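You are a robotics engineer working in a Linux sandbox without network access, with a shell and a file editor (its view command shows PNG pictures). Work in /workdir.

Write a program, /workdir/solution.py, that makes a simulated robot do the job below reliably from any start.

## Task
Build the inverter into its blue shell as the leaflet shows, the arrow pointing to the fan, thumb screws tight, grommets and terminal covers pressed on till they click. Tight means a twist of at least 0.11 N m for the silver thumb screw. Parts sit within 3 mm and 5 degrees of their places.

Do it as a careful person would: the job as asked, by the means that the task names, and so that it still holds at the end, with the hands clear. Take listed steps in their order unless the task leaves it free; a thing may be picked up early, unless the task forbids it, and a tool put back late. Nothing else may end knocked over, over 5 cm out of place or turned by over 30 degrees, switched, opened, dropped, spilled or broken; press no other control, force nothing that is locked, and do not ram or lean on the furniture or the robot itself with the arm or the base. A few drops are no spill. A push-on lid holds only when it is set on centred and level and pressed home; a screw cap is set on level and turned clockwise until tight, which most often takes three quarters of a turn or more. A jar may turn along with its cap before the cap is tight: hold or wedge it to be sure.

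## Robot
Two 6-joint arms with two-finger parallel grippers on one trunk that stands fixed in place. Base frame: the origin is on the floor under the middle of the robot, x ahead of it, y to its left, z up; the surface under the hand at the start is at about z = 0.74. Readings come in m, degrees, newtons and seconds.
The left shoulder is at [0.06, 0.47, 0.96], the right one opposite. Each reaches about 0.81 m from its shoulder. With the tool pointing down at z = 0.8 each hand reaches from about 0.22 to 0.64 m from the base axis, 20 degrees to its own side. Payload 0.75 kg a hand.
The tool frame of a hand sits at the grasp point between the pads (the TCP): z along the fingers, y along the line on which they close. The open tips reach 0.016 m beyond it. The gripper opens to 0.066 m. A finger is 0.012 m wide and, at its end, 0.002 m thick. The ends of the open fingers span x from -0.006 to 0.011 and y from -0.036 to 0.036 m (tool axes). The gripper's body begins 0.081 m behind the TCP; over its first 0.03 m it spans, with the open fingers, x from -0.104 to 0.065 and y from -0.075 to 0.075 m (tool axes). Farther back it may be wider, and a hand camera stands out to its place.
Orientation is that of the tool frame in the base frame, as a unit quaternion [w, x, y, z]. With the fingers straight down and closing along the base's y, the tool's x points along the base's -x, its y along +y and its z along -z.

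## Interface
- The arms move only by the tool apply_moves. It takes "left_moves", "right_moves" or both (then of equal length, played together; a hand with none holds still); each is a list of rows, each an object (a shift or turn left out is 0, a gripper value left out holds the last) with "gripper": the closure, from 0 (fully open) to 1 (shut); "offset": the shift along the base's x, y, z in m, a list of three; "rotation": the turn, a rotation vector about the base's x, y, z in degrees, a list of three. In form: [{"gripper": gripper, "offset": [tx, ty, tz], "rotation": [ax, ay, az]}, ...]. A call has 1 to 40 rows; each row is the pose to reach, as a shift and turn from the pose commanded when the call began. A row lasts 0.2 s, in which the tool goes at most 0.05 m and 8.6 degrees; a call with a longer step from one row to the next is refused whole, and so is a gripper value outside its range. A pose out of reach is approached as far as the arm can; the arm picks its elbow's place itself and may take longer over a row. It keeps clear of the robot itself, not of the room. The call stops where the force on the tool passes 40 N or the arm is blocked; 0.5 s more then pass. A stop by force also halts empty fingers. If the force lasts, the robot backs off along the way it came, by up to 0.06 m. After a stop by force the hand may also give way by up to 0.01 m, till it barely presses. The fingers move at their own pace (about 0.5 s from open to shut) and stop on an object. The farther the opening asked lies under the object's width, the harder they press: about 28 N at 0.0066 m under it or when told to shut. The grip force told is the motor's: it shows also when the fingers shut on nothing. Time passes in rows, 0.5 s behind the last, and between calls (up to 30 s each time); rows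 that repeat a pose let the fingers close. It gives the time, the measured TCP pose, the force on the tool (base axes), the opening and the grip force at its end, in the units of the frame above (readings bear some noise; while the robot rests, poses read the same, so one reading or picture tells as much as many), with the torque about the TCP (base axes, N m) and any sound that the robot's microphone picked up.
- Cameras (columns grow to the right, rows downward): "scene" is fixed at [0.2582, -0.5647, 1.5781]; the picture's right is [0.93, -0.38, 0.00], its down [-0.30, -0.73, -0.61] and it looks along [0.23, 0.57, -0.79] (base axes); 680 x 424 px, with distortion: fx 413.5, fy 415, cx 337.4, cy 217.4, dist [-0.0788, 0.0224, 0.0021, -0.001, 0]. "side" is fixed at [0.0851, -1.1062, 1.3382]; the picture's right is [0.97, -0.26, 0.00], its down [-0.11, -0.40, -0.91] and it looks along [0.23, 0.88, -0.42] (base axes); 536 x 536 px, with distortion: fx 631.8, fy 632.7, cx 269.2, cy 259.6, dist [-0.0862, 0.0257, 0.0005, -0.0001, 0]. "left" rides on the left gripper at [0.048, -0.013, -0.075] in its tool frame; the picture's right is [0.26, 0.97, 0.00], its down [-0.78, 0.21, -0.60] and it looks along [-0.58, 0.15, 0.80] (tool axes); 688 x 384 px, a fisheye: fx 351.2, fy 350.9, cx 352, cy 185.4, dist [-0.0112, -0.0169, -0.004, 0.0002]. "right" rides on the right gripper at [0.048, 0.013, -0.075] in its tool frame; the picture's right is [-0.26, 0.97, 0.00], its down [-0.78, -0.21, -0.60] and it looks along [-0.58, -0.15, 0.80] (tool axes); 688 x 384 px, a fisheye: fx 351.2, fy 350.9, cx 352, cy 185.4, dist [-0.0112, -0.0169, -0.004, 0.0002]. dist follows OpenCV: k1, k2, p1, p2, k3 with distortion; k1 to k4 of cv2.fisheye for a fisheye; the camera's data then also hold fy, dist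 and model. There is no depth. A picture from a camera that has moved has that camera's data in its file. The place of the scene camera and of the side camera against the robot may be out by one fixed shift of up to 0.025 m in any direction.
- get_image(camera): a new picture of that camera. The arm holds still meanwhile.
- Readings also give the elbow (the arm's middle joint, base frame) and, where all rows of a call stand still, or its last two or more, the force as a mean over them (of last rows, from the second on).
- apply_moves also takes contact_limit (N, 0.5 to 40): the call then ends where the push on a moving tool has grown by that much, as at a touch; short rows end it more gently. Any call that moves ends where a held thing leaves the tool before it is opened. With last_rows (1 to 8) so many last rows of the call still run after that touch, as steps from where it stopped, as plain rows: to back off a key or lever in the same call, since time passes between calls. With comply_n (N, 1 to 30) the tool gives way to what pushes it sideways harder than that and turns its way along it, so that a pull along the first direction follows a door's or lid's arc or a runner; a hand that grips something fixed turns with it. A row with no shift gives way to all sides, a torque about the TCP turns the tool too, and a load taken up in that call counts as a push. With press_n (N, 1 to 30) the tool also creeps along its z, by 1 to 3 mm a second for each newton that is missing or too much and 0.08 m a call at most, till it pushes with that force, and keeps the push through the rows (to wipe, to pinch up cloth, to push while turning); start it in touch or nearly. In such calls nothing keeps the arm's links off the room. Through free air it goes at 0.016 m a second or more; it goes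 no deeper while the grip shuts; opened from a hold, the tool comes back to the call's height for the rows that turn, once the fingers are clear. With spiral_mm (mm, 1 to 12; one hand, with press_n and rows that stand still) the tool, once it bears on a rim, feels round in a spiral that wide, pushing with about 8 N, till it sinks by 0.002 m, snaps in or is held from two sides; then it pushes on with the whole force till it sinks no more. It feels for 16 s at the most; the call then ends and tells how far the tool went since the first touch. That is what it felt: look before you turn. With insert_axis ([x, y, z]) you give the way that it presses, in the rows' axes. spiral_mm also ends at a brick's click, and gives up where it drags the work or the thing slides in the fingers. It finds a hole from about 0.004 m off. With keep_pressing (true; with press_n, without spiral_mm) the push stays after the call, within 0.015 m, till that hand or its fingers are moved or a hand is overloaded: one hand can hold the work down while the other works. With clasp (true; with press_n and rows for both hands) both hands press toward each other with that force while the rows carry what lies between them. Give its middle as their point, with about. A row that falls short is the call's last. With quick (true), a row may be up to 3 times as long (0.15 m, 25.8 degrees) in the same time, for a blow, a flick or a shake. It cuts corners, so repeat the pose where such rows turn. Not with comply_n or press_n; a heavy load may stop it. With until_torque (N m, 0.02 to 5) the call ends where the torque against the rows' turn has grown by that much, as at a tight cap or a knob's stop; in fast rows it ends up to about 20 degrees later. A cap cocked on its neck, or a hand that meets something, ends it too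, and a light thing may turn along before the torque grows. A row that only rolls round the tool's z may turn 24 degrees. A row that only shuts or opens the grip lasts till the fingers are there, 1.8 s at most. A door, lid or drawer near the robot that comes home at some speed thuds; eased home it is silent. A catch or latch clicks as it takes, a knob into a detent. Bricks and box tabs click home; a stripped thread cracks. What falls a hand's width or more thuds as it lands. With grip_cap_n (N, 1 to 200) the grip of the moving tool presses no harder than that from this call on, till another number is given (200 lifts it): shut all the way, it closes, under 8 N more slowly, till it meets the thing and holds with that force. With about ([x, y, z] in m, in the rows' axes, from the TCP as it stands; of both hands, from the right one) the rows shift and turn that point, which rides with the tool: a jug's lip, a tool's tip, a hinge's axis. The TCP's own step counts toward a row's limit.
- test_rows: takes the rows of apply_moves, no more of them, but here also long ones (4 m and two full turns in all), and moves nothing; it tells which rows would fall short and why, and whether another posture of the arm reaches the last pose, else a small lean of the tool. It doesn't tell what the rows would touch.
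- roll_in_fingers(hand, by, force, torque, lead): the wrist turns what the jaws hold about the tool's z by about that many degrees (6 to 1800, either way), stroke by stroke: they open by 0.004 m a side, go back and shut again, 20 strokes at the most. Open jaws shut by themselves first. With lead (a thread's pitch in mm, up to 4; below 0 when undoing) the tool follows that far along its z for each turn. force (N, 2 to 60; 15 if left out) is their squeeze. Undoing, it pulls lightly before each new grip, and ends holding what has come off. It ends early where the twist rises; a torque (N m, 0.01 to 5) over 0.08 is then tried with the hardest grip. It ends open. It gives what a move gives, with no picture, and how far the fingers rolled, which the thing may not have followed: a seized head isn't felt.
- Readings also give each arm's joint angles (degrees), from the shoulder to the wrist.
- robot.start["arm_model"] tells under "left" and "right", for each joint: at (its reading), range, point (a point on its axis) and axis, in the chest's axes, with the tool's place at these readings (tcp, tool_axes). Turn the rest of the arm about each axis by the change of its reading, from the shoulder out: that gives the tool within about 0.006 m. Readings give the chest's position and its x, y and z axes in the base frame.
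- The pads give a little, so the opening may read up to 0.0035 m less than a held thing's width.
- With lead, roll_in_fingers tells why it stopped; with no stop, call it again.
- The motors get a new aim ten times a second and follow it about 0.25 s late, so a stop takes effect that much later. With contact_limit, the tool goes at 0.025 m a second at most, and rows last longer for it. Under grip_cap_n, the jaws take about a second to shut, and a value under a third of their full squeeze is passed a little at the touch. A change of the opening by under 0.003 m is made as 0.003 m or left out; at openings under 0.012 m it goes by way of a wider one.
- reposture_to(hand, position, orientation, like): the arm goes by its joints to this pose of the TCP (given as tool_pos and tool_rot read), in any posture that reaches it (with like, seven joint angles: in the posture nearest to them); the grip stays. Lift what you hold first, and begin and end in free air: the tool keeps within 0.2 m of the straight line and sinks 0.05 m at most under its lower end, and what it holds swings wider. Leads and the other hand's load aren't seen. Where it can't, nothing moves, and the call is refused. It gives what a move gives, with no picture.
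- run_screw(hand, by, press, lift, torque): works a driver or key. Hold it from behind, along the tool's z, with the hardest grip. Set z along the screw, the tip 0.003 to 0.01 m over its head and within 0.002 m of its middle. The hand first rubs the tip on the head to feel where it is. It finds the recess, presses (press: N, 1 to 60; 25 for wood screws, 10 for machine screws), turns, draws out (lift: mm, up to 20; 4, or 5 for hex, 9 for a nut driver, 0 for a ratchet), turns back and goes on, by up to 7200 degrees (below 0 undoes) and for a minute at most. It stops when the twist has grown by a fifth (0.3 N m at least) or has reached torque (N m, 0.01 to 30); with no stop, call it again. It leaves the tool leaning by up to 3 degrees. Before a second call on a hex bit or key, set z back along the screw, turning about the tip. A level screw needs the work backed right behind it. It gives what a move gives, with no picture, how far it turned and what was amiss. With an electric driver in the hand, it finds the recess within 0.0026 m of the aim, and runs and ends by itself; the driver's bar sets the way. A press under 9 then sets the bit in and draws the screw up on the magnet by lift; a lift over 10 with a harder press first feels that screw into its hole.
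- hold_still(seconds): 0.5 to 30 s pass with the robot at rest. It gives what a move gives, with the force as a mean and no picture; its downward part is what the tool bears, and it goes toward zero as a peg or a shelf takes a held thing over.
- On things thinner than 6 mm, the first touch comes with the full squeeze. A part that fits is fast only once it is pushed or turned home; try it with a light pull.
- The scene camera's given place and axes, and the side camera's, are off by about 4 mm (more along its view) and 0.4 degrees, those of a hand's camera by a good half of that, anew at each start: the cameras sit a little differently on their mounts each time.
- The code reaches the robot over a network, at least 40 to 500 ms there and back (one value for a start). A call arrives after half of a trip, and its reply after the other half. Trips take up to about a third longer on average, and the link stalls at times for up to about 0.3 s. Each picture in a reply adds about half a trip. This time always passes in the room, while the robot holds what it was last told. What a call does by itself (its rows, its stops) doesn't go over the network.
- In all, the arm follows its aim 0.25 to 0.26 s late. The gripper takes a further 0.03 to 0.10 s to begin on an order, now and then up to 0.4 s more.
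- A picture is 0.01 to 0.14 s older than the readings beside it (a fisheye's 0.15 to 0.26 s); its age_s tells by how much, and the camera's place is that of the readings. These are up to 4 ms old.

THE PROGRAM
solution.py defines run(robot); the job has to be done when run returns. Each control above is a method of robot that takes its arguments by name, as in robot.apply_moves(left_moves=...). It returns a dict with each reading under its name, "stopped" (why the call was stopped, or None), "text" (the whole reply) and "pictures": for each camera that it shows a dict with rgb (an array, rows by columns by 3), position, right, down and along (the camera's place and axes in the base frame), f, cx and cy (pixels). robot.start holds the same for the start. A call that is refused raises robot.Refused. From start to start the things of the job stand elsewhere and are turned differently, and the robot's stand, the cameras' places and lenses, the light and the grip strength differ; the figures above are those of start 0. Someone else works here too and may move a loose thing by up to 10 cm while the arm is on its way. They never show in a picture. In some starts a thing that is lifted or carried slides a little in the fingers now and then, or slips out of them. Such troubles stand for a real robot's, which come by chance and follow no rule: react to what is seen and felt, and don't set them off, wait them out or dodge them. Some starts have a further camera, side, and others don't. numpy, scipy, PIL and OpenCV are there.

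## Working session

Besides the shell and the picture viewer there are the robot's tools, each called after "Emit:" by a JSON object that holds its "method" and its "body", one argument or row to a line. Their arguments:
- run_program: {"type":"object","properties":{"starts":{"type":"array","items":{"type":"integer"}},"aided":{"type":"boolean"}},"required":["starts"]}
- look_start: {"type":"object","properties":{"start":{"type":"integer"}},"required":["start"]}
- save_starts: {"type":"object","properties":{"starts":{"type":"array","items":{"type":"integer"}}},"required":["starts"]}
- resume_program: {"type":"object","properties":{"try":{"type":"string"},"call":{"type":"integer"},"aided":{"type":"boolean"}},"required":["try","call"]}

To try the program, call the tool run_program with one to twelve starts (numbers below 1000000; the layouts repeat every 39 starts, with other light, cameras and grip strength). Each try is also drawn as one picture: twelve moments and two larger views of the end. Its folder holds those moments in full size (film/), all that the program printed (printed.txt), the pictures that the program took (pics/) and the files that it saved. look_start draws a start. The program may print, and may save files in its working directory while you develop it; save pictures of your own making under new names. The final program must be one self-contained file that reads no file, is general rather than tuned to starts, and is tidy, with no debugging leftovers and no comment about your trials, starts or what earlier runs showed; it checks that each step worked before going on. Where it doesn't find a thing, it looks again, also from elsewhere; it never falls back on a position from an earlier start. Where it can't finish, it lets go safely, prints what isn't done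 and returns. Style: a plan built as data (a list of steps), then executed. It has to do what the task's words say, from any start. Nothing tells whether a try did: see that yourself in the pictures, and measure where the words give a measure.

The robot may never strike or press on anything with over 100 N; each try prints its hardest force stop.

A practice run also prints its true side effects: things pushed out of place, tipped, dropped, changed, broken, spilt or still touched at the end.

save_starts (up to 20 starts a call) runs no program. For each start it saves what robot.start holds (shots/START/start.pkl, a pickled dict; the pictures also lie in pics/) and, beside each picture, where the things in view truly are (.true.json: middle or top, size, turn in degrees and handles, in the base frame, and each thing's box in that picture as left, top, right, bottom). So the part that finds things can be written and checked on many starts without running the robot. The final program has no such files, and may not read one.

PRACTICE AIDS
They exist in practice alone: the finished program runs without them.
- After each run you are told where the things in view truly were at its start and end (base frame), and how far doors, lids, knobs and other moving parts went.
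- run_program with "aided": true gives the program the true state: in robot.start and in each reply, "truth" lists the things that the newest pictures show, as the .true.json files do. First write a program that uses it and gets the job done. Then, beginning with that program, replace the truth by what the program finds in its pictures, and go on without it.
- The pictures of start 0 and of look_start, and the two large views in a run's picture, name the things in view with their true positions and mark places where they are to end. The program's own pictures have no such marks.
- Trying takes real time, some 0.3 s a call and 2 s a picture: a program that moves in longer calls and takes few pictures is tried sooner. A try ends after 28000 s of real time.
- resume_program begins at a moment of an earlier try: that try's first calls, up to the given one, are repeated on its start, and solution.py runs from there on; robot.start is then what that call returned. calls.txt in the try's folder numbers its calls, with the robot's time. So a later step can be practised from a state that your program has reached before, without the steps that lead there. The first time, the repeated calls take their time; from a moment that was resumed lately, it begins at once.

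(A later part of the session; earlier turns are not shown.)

Emit:
{"method": "run_program", "body": {
  "starts": [3,9,0,8,12,1,2,6,21],
  "aided": true
}}

```text
start 3: the program ran to its end; ended at 4603 s after 2576 calls; force stops 1, the hardest at 40 N; side effects: none; picture: runs/035_start3/film.png
truly, at the start (base frame, m): blue lower shell middle [0.501, 0.026, 0.769], turned 30.0 degrees; pale green insulating liner middle [0.475, 0.295, 0.758], turned -90.0 degrees; tested circuit board middle [0.325, 0.265, 0.764], turned -176.0 degrees; pink thermal pad middle [0.559, 0.298, 0.758], turned -78.0 degrees; blue finned upper shell middle [0.356, -0.426, 0.761], turned 63.0 degrees; black fan end middle [0.52, -0.199, 0.771], turned 180.0 degrees; black outlet end middle [0.52, -0.27, 0.77], turned 0.0 degrees; black rubber grommet middle [0.323, -0.156, 0.749], turned -159.0 degrees; silver thumb screw middle [0.588, 0.191, 0.747], turned -175.0 degrees; black rubber grommet middle [0.6, 0.237, 0.749], turned -117.0 degrees; silver thumb screw middle [0.328, -0.22, 0.747], turned 125.0 degrees; black rubber grommet middle [0.397, -0.202, 0.749], turned -3.0 degrees; silver thumb screw middle [0.604, -0.15, 0.747], turned 39.0 degrees; black rubber grommet middle [0.516, 0.181, 0.749], turned -179.0 degrees; silver thumb screw middle [0.364, -0.127, 0.747], turned 143.0 degrees; black terminal cover middle [0.67, -0.285, 0.749], turned 90.0 degrees
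truly, at the end (base frame, m): blue lower shell middle [0.414, -0.053, 0.769], turned 97.0 degrees; pale green insulating liner middle [0.414, -0.053, 0.745], turned 97.0 degrees; tested circuit board middle [0.414, -0.054, 0.771], turned -173.0 degrees; pink thermal pad middle [0.425, -0.051, 0.775], turned 164.0 degrees; blue finned upper shell middle [0.415, -0.054, 0.791], turned -83.0 degrees; black fan end middle [0.429, -0.169, 0.771], turned 7.0 degrees; black outlet end middle [0.52, -0.27, 0.77], turned 0.0 degrees; black rubber grommet middle [0.483, -0.115, 0.75], turned -71.0 degrees; silver thumb screw middle [0.311, -0.099, 0.755], turned 75.0 degrees; black rubber grommet middle [0.345, 0.009, 0.75], turned 141.0 degrees; silver thumb screw middle [0.464, -0.149, 0.803], turned 35.0 degrees; black rubber grommet middle [0.466, 0.024, 0.75], turned -85.0 degrees; silver thumb screw middle [0.364, 0.042, 0.803], turned -53.0 degrees; black rubber grommet middle [0.362, -0.13, 0.749], turned -76.0 degrees; silver thumb screw middle [0.39, -0.158, 0.803], turned -159.0 degrees; black terminal cover middle [0.67, -0.285, 0.749], turned 90.0 degrees
FAILED thermal pad enough
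FAILED outlet end enough
self.side + "_moves": rows}, **options))
              ~~~~~~~~~~~~~~~~~~~~~~^^^^^^^^^^^^^^^^^^^^^^^^^^^^^^^^^^^^^^^^^^^
  File "solution.py", line 2628, in call
    if CALLS['t']>LIMIT: raise SystemError('time limit')
                         ^^^^^^^^^^^^^^^^^^^^^^^^^^^^^^^
SystemError: time limit

start 9: the program ran to its end; ended at 3684 s after 1782 calls; force stops 0; side effects: cs liner on the floor; picture: runs/035_start9/film.png
truly, at the start (base frame, m): blue lower shell middle [0.41, -0.03, 0.769], turned -90.0 degrees; pale green insulating liner middle [0.425, 0.245, 0.758], turned -90.0 degrees; tested circuit board middle [0.295, 0.281, 0.764], turned 3.0 degrees; pink thermal pad middle [0.51, 0.245, 0.758], turned -90.0 degrees; blue finned upper shell middle [0.302, -0.332, 0.761], turned -84.0 degrees; black fan end middle [0.47, -0.248, 0.771], turned -180.0 degrees; black outlet end middle [0.47, -0.32, 0.77], turned 0.0 degrees; black rubber grommet middle [0.535, -0.065, 0.749], turned 121.0 degrees; silver thumb screw middle [0.367, -0.18, 0.747], turned 47.0 degrees; black rubber grommet middle [0.311, 0.13, 0.749], turned 40.0 degrees; silver thumb screw middle [0.23, -0.097, 0.747], turned 158.0 degrees; black rubber grommet middle [0.21, 0.047, 0.749], turned 29.0 degrees; silver thumb screw middle [0.386, -0.227, 0.747], turned -3.0 degrees; black rubber grommet middle [0.305, -0.095, 0.749], turned 112.0 degrees; silver thumb screw middle [0.448, -0.4, 0.747], turned -94.0 degrees; black terminal cover middle [0.665, -0.213, 0.749], turned -140.0 degrees
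truly, at the end (base frame, m): blue lower shell middle [0.379, -0.011, 0.769], turned 108.0 degrees; pale green insulating liner middle [0.356, 0.522, 0.002], turned -22.0 degrees; tested circuit board middle [0.379, -0.011, 0.771], turned -162.0 degrees; pink thermal pad middle [0.358, -0.04, 0.797], turned 108.0 degrees; blue finned upper shell middle [0.379, -0.01, 0.791], turned 108.0 degrees; black fan end middle [0.416, -0.122, 0.771], turned 18.0 degrees; black outlet end middle [0.346, 0.09, 0.77], turned -162.0 degrees; black rubber grommet middle [0.223, 0.001, 0.749], turned -74.0 degrees; silver thumb screw middle [0.375, -0.118, 0.803], turned 50.0 degrees; black rubber grommet middle [0.311, 0.13, 0.749], turned 40.0 degrees; silver thumb screw middle [0.23, -0.097, 0.747], turned 158.0 degrees; black rubber grommet middle [0.21, 0.047, 0.749], turned 29.0 degrees; silver thumb screw middle [0.38, -0.165, 0.747], turned -117.0 degrees; black rubber grommet middle [0.247, 0.151, 0.749], turned 7.0 degrees; silver thumb screw middle [0.317, -0.155, 0.747], turned 7.0 degrees; black terminal cover middle [0.394, -0.142, 0.786], turned 21.0 degrees
FAILED liner enough
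FAILED thumb screw enough

start 0: the program ran to its end; ended at 3160 s after 1611 calls; force stops 0; side effects: none; picture: runs/035_start0/film.png
truly, at the start (base frame, m): blue lower shell middle [0.477, 0.053, 0.769], turned -45.0 degrees; pale green insulating liner middle [0.475, 0.295, 0.758], turned -90.0 degrees; tested circuit board middle [0.352, 0.29, 0.764], turned 5.0 degrees; pink thermal pad middle [0.56, 0.295, 0.758], turned -90.0 degrees; blue finned upper shell middle [0.344, -0.252, 0.761], turned -90.0 degrees; black fan end middle [0.52, -0.199, 0.771], turned 180.0 degrees; black outlet end middle [0.52, -0.27, 0.77], turned 0.0 degrees; black rubber grommet middle [0.395, 0.423, 0.749], turned 57.0 degrees; silver thumb screw middle [0.439, -0.211, 0.747], turned -124.0 degrees; black rubber grommet middle [0.27, -0.141, 0.749], turned 172.0 degrees; silver thumb screw middle [0.264, -0.187, 0.747], turned -174.0 degrees; black rubber grommet middle [0.273, 0.22, 0.749], turned 153.0 degrees; silver thumb screw middle [0.673, -0.188, 0.747], turned 66.0 degrees; black rubber grommet middle [0.309, 0.071, 0.754], turned 85.0 degrees; silver thumb screw middle [0.598, -0.126, 0.747], turned 60.0 degrees; black terminal cover middle [0.645, -0.267, 0.749], turned -41.0 degrees
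truly, at the end (base frame, m): blue lower shell middle [0.434, 0.076, 0.769], turned -101.0 degrees; pale green insulating liner middle [0.434, 0.077, 0.745], turned -101.0 degrees; tested circuit board middle [0.434, 0.077, 0.771], turned -11.0 degrees; pink thermal pad middle [0.462, 0.1, 0.797], turned 83.0 degrees; blue finned upper shell middle [0.433, 0.077, 0.791], turned 79.0 degrees; black fan end middle [0.456, 0.191, 0.771], turned 169.0 degrees; black outlet end middle [0.413, -0.027, 0.77], turned -11.0 degrees; black rubber grommet middle [0.387, 0.157, 0.75], turned -45.0 degrees; silver thumb screw middle [0.439, -0.211, 0.747], turned -124.0 degrees; black rubber grommet middle [0.48, -0.004, 0.751], turned 158.0 degrees; silver thumb screw middle [0.377, -0.015, 0.803], turned -45.0 degrees; black rubber grommet middle [0.507, 0.133, 0.75], turned 141.0 degrees; silver thumb screw middle [0.279, -0.043, 0.747], turned -83.0 degrees; black rubber grommet middle [0.36, 0.02, 0.75], turned -171.0 degrees; silver thumb screw middle [0.598, -0.126, 0.747], turned 60.0 degrees; black terminal cover middle [0.485, 0.199, 0.786], turned 167.0 degrees
FAILED thumb screw enough
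FAILED red cover enough

start 8: the program ran to its end; ended at 4602 s after 2320 calls; force stops 0; side effects: none; picture: runs/035_start8/film.png
truly, at the start (base frame, m): blue lower shell middle [0.46, 0.02, 0.769], turned -90.0 degrees; pale green insulating liner middle [0.475, 0.295, 0.758], turned -90.0 degrees; tested circuit board middle [0.36, 0.331, 0.764], turned -172.0 degrees; pink thermal pad middle [0.56, 0.295, 0.758], turned -90.0 degrees; blue finned upper shell middle [0.325, -0.26, 0.761], turned -113.0 degrees; black fan end middle [0.52, -0.199, 0.771], turned 180.0 degrees; black outlet end middle [0.52, -0.27, 0.77], turned 0.0 degrees; black rubber grommet middle [0.272, -0.01, 0.749], turned -24.0 degrees; silver thumb screw middle [0.352, -0.08, 0.747], turned -71.0 degrees; black rubber grommet middle [0.454, 0.173, 0.749], turned 124.0 degrees; silver thumb screw middle [0.56, -0.021, 0.747], turned 27.0 degrees; black rubber grommet middle [0.243, 0.244, 0.749], turned 69.0 degrees; silver thumb screw middle [0.448, -0.35, 0.747], turned 26.0 degrees; black rubber grommet middle [0.345, 0.176, 0.749], turned -70.0 degrees; silver thumb screw middle [0.257, 0.167, 0.747], turned -178.0 degrees; black terminal cover middle [0.526, -0.131, 0.749], turned -79.0 degrees
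truly, at the end (base frame, m): blue lower shell middle [0.435, -0.039, 0.769], turned 106.0 degrees; pale green insulating liner middle [0.435, -0.039, 0.745], turned 105.0 degrees; tested circuit board middle [0.434, -0.039, 0.771], turned -164.0 degrees; pink thermal pad middle [0.412, -0.068, 0.797], turned 106.0 degrees; blue finned upper shell middle [0.435, -0.041, 0.791], turned 106.0 degrees; black fan end middle [0.466, -0.152, 0.771], turned 16.0 degrees; black outlet end middle [0.406, 0.063, 0.77], turned -164.0 degrees; black rubber grommet middle [0.272, -0.01, 0.749], turned -24.0 degrees; silver thumb screw middle [0.412, -0.157, 0.751], turned -42.0 degrees; black rubber grommet middle [0.287, -0.054, 0.748], turned 85.0 degrees; silver thumb screw middle [0.589, 0.397, 0.747], turned 46.0 degrees; black rubber grommet middle [0.243, 0.244, 0.749], turned 69.0 degrees; silver thumb screw middle [0.425, -0.141, 0.809], turned -157.0 degrees; black rubber grommet middle [0.276, 0.025, 0.749], turned -11.0 degrees; silver thumb screw middle [0.257, 0.167, 0.747], turned -178.0 degrees; black terminal cover middle [0.449, -0.188, 0.75], turned 16.0 degrees
FAILED grommet enough
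FAILED thumb screw enough
self.side + "_moves": rows}, **options))
              ~~~~~~~~~~~~~~~~~~~~~~^^^^^^^^^^^^^^^^^^^^^^^^^^^^^^^^^^^^^^^^^^^
  File "solution.py", line 2628, in call
    if CALLS['t']>LIMIT: raise SystemError('time limit')
                         ^^^^^^^^^^^^^^^^^^^^^^^^^^^^^^^
SystemError: time limit

start 12: the program ran to its end; ended at 2501 s after 1250 calls; force stops 0; side effects: none; picture: runs/035_start12/film.png
truly, at the start (base frame, m): blue lower shell middle [0.41, -0.03, 0.769], turned -90.0 degrees; pale green insulating liner middle [0.425, 0.245, 0.758], turned -90.0 degrees; tested circuit board middle [0.27, 0.278, 0.764], turned 16.0 degrees; pink thermal pad middle [0.496, 0.244, 0.752], turned -94.0 degrees; blue finned upper shell middle [0.28, -0.358, 0.761], turned 101.0 degrees; black fan end middle [0.47, -0.249, 0.771], turned 180.0 degrees; black outlet end middle [0.47, -0.32, 0.77], turned 0.0 degrees; black rubber grommet middle [0.577, -0.033, 0.749], turned 151.0 degrees; silver thumb screw middle [0.484, 0.118, 0.747], turned -162.0 degrees; black rubber grommet middle [0.389, -0.237, 0.749], turned -135.0 degrees; silver thumb screw middle [0.281, 0.123, 0.747], turned -76.0 degrees; black rubber grommet middle [0.521, 0.015, 0.749], turned 97.0 degrees; silver thumb screw middle [0.364, -0.186, 0.747], turned 161.0 degrees; black rubber grommet middle [0.29, -0.044, 0.749], turned 158.0 degrees; silver thumb screw middle [0.521, 0.077, 0.747], turned 161.0 degrees; black terminal cover middle [0.654, -0.255, 0.749], turned -30.0 degrees
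truly, at the end (base frame, m): blue lower shell middle [0.373, -0.019, 0.769], turned 106.0 degrees; pale green insulating liner middle [0.374, -0.019, 0.745], turned -75.0 degrees; tested circuit board middle [0.374, -0.019, 0.771], turned -164.0 degrees; pink thermal pad middle [0.493, 0.271, 0.745], turned -96.0 degrees; blue finned upper shell middle [0.374, -0.02, 0.791], turned -74.0 degrees; black fan end middle [0.405, -0.131, 0.771], turned 16.0 degrees; black outlet end middle [0.345, 0.083, 0.77], turned -164.0 degrees; black rubber grommet middle [0.333, -0.103, 0.75], turned 122.0 degrees; silver thumb screw middle [0.291, 0.166, 0.747], turned -178.0 degrees; black rubber grommet middle [0.296, 0.032, 0.751], turned 149.0 degrees; silver thumb screw middle [0.261, 0.117, 0.747], turned -156.0 degrees; black rubber grommet middle [0.451, -0.07, 0.75], turned 4.0 degrees; silver thumb screw middle [0.372, -0.17, 0.747], turned 39.0 degrees; black rubber grommet middle [0.413, 0.065, 0.75], turned -173.0 degrees; silver thumb screw middle [0.295, -0.158, 0.747], turned -92.0 degrees; black terminal cover middle [0.383, -0.151, 0.786], turned -157.0 degrees
FAILED thermal pad enough
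FAILED thumb screw enough

start 1: the program ran to its end; ended at 4517 s after 1943 calls; force stops 0; side effects: none; picture: runs/035_start1/film.png
truly, at the start (base frame, m): blue lower shell middle [0.457, 0.06, 0.769], turned -118.0 degrees; pale green insulating liner middle [0.425, 0.345, 0.758], turned -90.0 degrees; tested circuit board middle [0.269, 0.406, 0.764], turned 167.0 degrees; pink thermal pad middle [0.496, 0.344, 0.752], turned -93.0 degrees; blue finned upper shell middle [0.351, -0.376, 0.761], turned -24.0 degrees; black fan end middle [0.47, -0.149, 0.771], turned 180.0 degrees; black outlet end middle [0.47, -0.22, 0.77], turned 0.0 degrees; black rubber grommet middle [0.588, 0.224, 0.749], turned 79.0 degrees; silver thumb screw middle [0.275, 0.265, 0.747], turned 48.0 degrees; black rubber grommet middle [0.31, -0.007, 0.749], turned -132.0 degrees; silver thumb screw middle [0.294, -0.258, 0.747], turned 25.0 degrees; black rubber grommet middle [0.292, -0.186, 0.749], turned -103.0 degrees; silver thumb screw middle [0.31, -0.118, 0.747], turned 16.0 degrees; black rubber grommet middle [0.301, 0.037, 0.749], turned 69.0 degrees; silver thumb screw middle [0.318, 0.244, 0.747], turned -14.0 degrees; black terminal cover middle [0.359, -0.129, 0.749], turned 55.0 degrees
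truly, at the end (base frame, m): blue lower shell middle [0.416, 0.047, 0.769], turned -73.0 degrees; pale green insulating liner middle [0.425, 0.345, 0.758], turned -90.0 degrees; tested circuit board middle [0.416, 0.047, 0.771], turned 17.0 degrees; pink thermal pad middle [0.496, 0.344, 0.752], turned -93.0 degrees; blue finned upper shell middle [0.416, 0.048, 0.791], turned -73.0 degrees; black fan end middle [0.382, 0.159, 0.771], turned -163.0 degrees; black outlet end middle [0.447, -0.055, 0.77], turned 17.0 degrees; black rubber grommet middle [0.588, 0.224, 0.749], turned 79.0 degrees; silver thumb screw middle [0.284, 0.09, 0.747], turned -14.0 degrees; black rubber grommet middle [0.302, -0.08, 0.749], turned -132.0 degrees; silver thumb screw middle [0.403, -0.027, 0.809], turned 114.0 degrees; black rubber grommet middle [0.227, -0.223, 0.748], turned -62.0 degrees; silver thumb screw middle [0.283, 0.127, 0.748], turned -119.0 degrees; black rubber grommet middle [0.25, -0.128, 0.749], turned 53.0 degrees; silver thumb screw middle [0.409, -0.061, 0.803], turned 48.0 degrees; black terminal cover middle [0.404, 0.18, 0.785], turned -163.0 degrees
FAILED liner enough
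FAILED thermal pad enough
FAILED thumb screw enough
FAILED red cover enough
FAILED black cover enough

start 2: the program ran to its end; ended at 2190 s after 1190 calls; force stops 1, the hardest at 40 N; side effects: none; picture: runs/035_start2/film.png
truly, at the start (base frame, m): blue lower shell middle [0.554, 0.019, 0.769], turned 97.0 degrees; pale green insulating liner middle [0.475, 0.295, 0.758], turned -90.0 degrees; tested circuit board middle [0.331, 0.354, 0.764], turned 179.0 degrees; pink thermal pad middle [0.557, 0.293, 0.758], turned -86.0 degrees; blue finned upper shell middle [0.367, -0.339, 0.761], turned -88.0 degrees; black fan end middle [0.52, -0.198, 0.771], turned -180.0 degrees; black outlet end middle [0.52, -0.27, 0.77], turned 0.0 degrees; black rubber grommet middle [0.439, 0.076, 0.749], turned 33.0 degrees; silver thumb screw middle [0.386, 0.107, 0.747], turned 177.0 degrees; black rubber grommet middle [0.514, 0.185, 0.749], turned -157.0 degrees; silver thumb screw middle [0.405, -0.182, 0.747], turned -24.0 degrees; black rubber grommet middle [0.422, -0.094, 0.749], turned 115.0 degrees; silver thumb screw middle [0.281, 0.147, 0.747], turned -41.0 degrees; black rubber grommet middle [0.36, 0.198, 0.749], turned 175.0 degrees; silver thumb screw middle [0.417, -0.04, 0.747], turned -16.0 degrees; black terminal cover middle [0.704, -0.251, 0.749], turned -102.0 degrees
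truly, at the end (base frame, m): blue lower shell middle [0.416, -0.048, 0.769], turned 102.0 degrees; pale green insulating liner middle [0.475, 0.295, 0.758], turned -90.0 degrees; tested circuit board middle [0.331, 0.354, 0.764], turned 179.0 degrees; pink thermal pad middle [0.557, 0.293, 0.758], turned -86.0 degrees; blue finned upper shell middle [0.416, -0.047, 0.791], turned 102.0 degrees; black fan end middle [0.44, -0.162, 0.771], turned 12.0 degrees; black outlet end middle [0.393, 0.055, 0.77], turned -168.0 degrees; black rubber grommet middle [0.274, -0.028, 0.749], turned 93.0 degrees; silver thumb screw middle [0.386, 0.107, 0.747], turned 177.0 degrees; black rubber grommet middle [0.514, 0.185, 0.749], turned -157.0 degrees; silver thumb screw middle [0.4, -0.155, 0.803], turned -86.0 degrees; black rubber grommet middle [0.312, -0.178, 0.747], turned 63.0 degrees; silver thumb screw middle [0.281, 0.147, 0.747], turned -41.0 degrees; black rubber grommet middle [0.36, 0.198, 0.749], turned 175.0 degrees; silver thumb screw middle [0.434, 0.064, 0.809], turned -177.0 degrees; black terminal cover middle [0.416, -0.18, 0.786], turned -173.0 degrees
FAILED thumb screw enough

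start 6: the program ran to its end; ended at 2541 s after 1361 calls; force stops 2, the hardest at 40 N; side effects: none; picture: runs/035_start6/film.png
truly, at the start (base frame, m): blue lower shell middle [0.44, 0.129, 0.769], turned 87.0 degrees; pale green insulating liner middle [0.475, 0.395, 0.758], turned -90.0 degrees; tested circuit board middle [0.35, 0.469, 0.764], turned 6.0 degrees; pink thermal pad middle [0.555, 0.394, 0.758], turned -90.0 degrees; blue finned upper shell middle [0.31, -0.187, 0.761], turned -88.0 degrees; black fan end middle [0.52, -0.099, 0.771], turned 180.0 degrees; black outlet end middle [0.52, -0.17, 0.77], turned 0.0 degrees; black rubber grommet middle [0.309, 0.349, 0.749], turned 127.0 degrees; silver thumb screw middle [0.276, 0.14, 0.747], turned 21.0 degrees; black rubber grommet middle [0.565, 0.231, 0.749], turned -113.0 degrees; silver thumb screw middle [0.288, 0.103, 0.747], turned -54.0 degrees; black rubber grommet middle [0.651, 0.334, 0.749], turned 121.0 degrees; silver thumb screw middle [0.552, 0.12, 0.747], turned -76.0 degrees; black rubber grommet middle [0.579, 0.028, 0.749], turned 72.0 degrees; silver thumb screw middle [0.434, -0.05, 0.747], turned -106.0 degrees; black terminal cover middle [0.393, -0.187, 0.749], turned 63.0 degrees
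truly, at the end (base frame, m): blue lower shell middle [0.466, 0.111, 0.769], turned 17.0 degrees; pale green insulating liner middle [0.475, 0.395, 0.758], turned -90.0 degrees; tested circuit board middle [0.35, 0.469, 0.764], turned 6.0 degrees; pink thermal pad middle [0.555, 0.394, 0.758], turned -90.0 degrees; blue finned upper shell middle [0.465, 0.111, 0.791], turned -163.0 degrees; black fan end middle [0.354, 0.077, 0.771], turned -73.0 degrees; black outlet end middle [0.567, 0.142, 0.77], turned 107.0 degrees; black rubber grommet middle [0.309, 0.349, 0.749], turned 127.0 degrees; silver thumb screw middle [0.306, 0.212, 0.761], turned -18.0 degrees; black rubber grommet middle [0.277, -0.028, 0.749], turned -22.0 degrees; silver thumb screw middle [0.288, 0.103, 0.747], turned -54.0 degrees; black rubber grommet middle [0.651, 0.334, 0.749], turned 121.0 degrees; silver thumb screw middle [0.573, 0.105, 0.803], turned 24.0 degrees; black rubber grommet middle [0.402, -0.1, 0.749], turned 56.0 degrees; silver thumb screw middle [0.432, -0.053, 0.747], turned -117.0 degrees; black terminal cover middle [0.334, 0.099, 0.786], turned -63.0 degrees
FAILED thumb screw enough

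start 21: the program ran to its end; ended at 4601 s after 2154 calls; force stops 0; side effects: none; picture: runs/035_start21/film.png
truly, at the start (base frame, m): blue lower shell middle [0.44, 0.165, 0.769], turned -78.0 degrees; pale green insulating liner middle [0.425, 0.395, 0.758], turned -90.0 degrees; tested circuit board middle [0.323, 0.475, 0.764], turned -3.0 degrees; pink thermal pad middle [0.509, 0.398, 0.758], turned -93.0 degrees; blue finned upper shell middle [0.303, -0.192, 0.761], turned -86.0 degrees; black fan end middle [0.47, -0.099, 0.771], turned 180.0 degrees; black outlet end middle [0.47, -0.17, 0.77], turned 0.0 degrees; black rubber grommet middle [0.215, 0.339, 0.749], turned -62.0 degrees; silver thumb screw middle [0.226, 0.386, 0.747], turned -79.0 degrees; black rubber grommet middle [0.273, 0.34, 0.749], turned -134.0 degrees; silver thumb screw middle [0.583, 0.186, 0.747], turned 176.0 degrees; black rubber grommet middle [0.308, 0.166, 0.749], turned 38.0 degrees; silver thumb screw middle [0.593, 0.075, 0.747], turned 55.0 degrees; black rubber grommet middle [0.219, -0.043, 0.749], turned 17.0 degrees; silver thumb screw middle [0.288, 0.066, 0.747], turned 141.0 degrees; black terminal cover middle [0.554, -0.186, 0.749], turned -118.0 degrees
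truly, at the end (base frame, m): blue lower shell middle [0.44, 0.165, 0.769], turned -78.0 degrees; pale green insulating liner middle [0.425, 0.395, 0.758], turned -90.0 degrees; tested circuit board middle [0.323, 0.475, 0.764], turned -3.0 degrees; pink thermal pad middle [0.509, 0.398, 0.758], turned -93.0 degrees; blue finned upper shell middle [0.303, -0.192, 0.761], turned -86.0 degrees; black fan end middle [0.47, -0.099, 0.771], turned 180.0 degrees; black outlet end middle [0.47, -0.17, 0.77], turned 0.0 degrees; black rubber grommet middle [0.215, 0.339, 0.749], turned -62.0 degrees; silver thumb screw middle [0.226, 0.386, 0.747], turned -79.0 degrees; black rubber grommet middle [0.273, 0.34, 0.749], turned -134.0 degrees; silver thumb screw middle [0.583, 0.186, 0.747], turned 176.0 degrees; black rubber grommet middle [0.308, 0.166, 0.749], turned 38.0 degrees; silver thumb screw middle [0.593, 0.075, 0.747], turned 55.0 degrees; black rubber grommet middle [0.219, -0.043, 0.749], turned 17.0 degrees; silver thumb screw middle [0.288, 0.066, 0.747], turned 141.0 degrees; black terminal cover middle [0.554, -0.186, 0.749], turned -118.0 degrees
FAILED fan end enough
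FAILED outlet end enough
FAILED upper shell enough
self.side + "_moves": rows}, **options))
              ~~~~~~~~~~~~~~~~~~~~~~^^^^^^^^^^^^^^^^^^^^^^^^^^^^^^^^^^^^^^^^^^^
  File "solution.py", line 2628, in call
    if CALLS['t']>LIMIT: raise SystemError('time limit')
                         ^^^^^^^^^^^^^^^^^^^^^^^^^^^^^^^
SystemError: time limit
```

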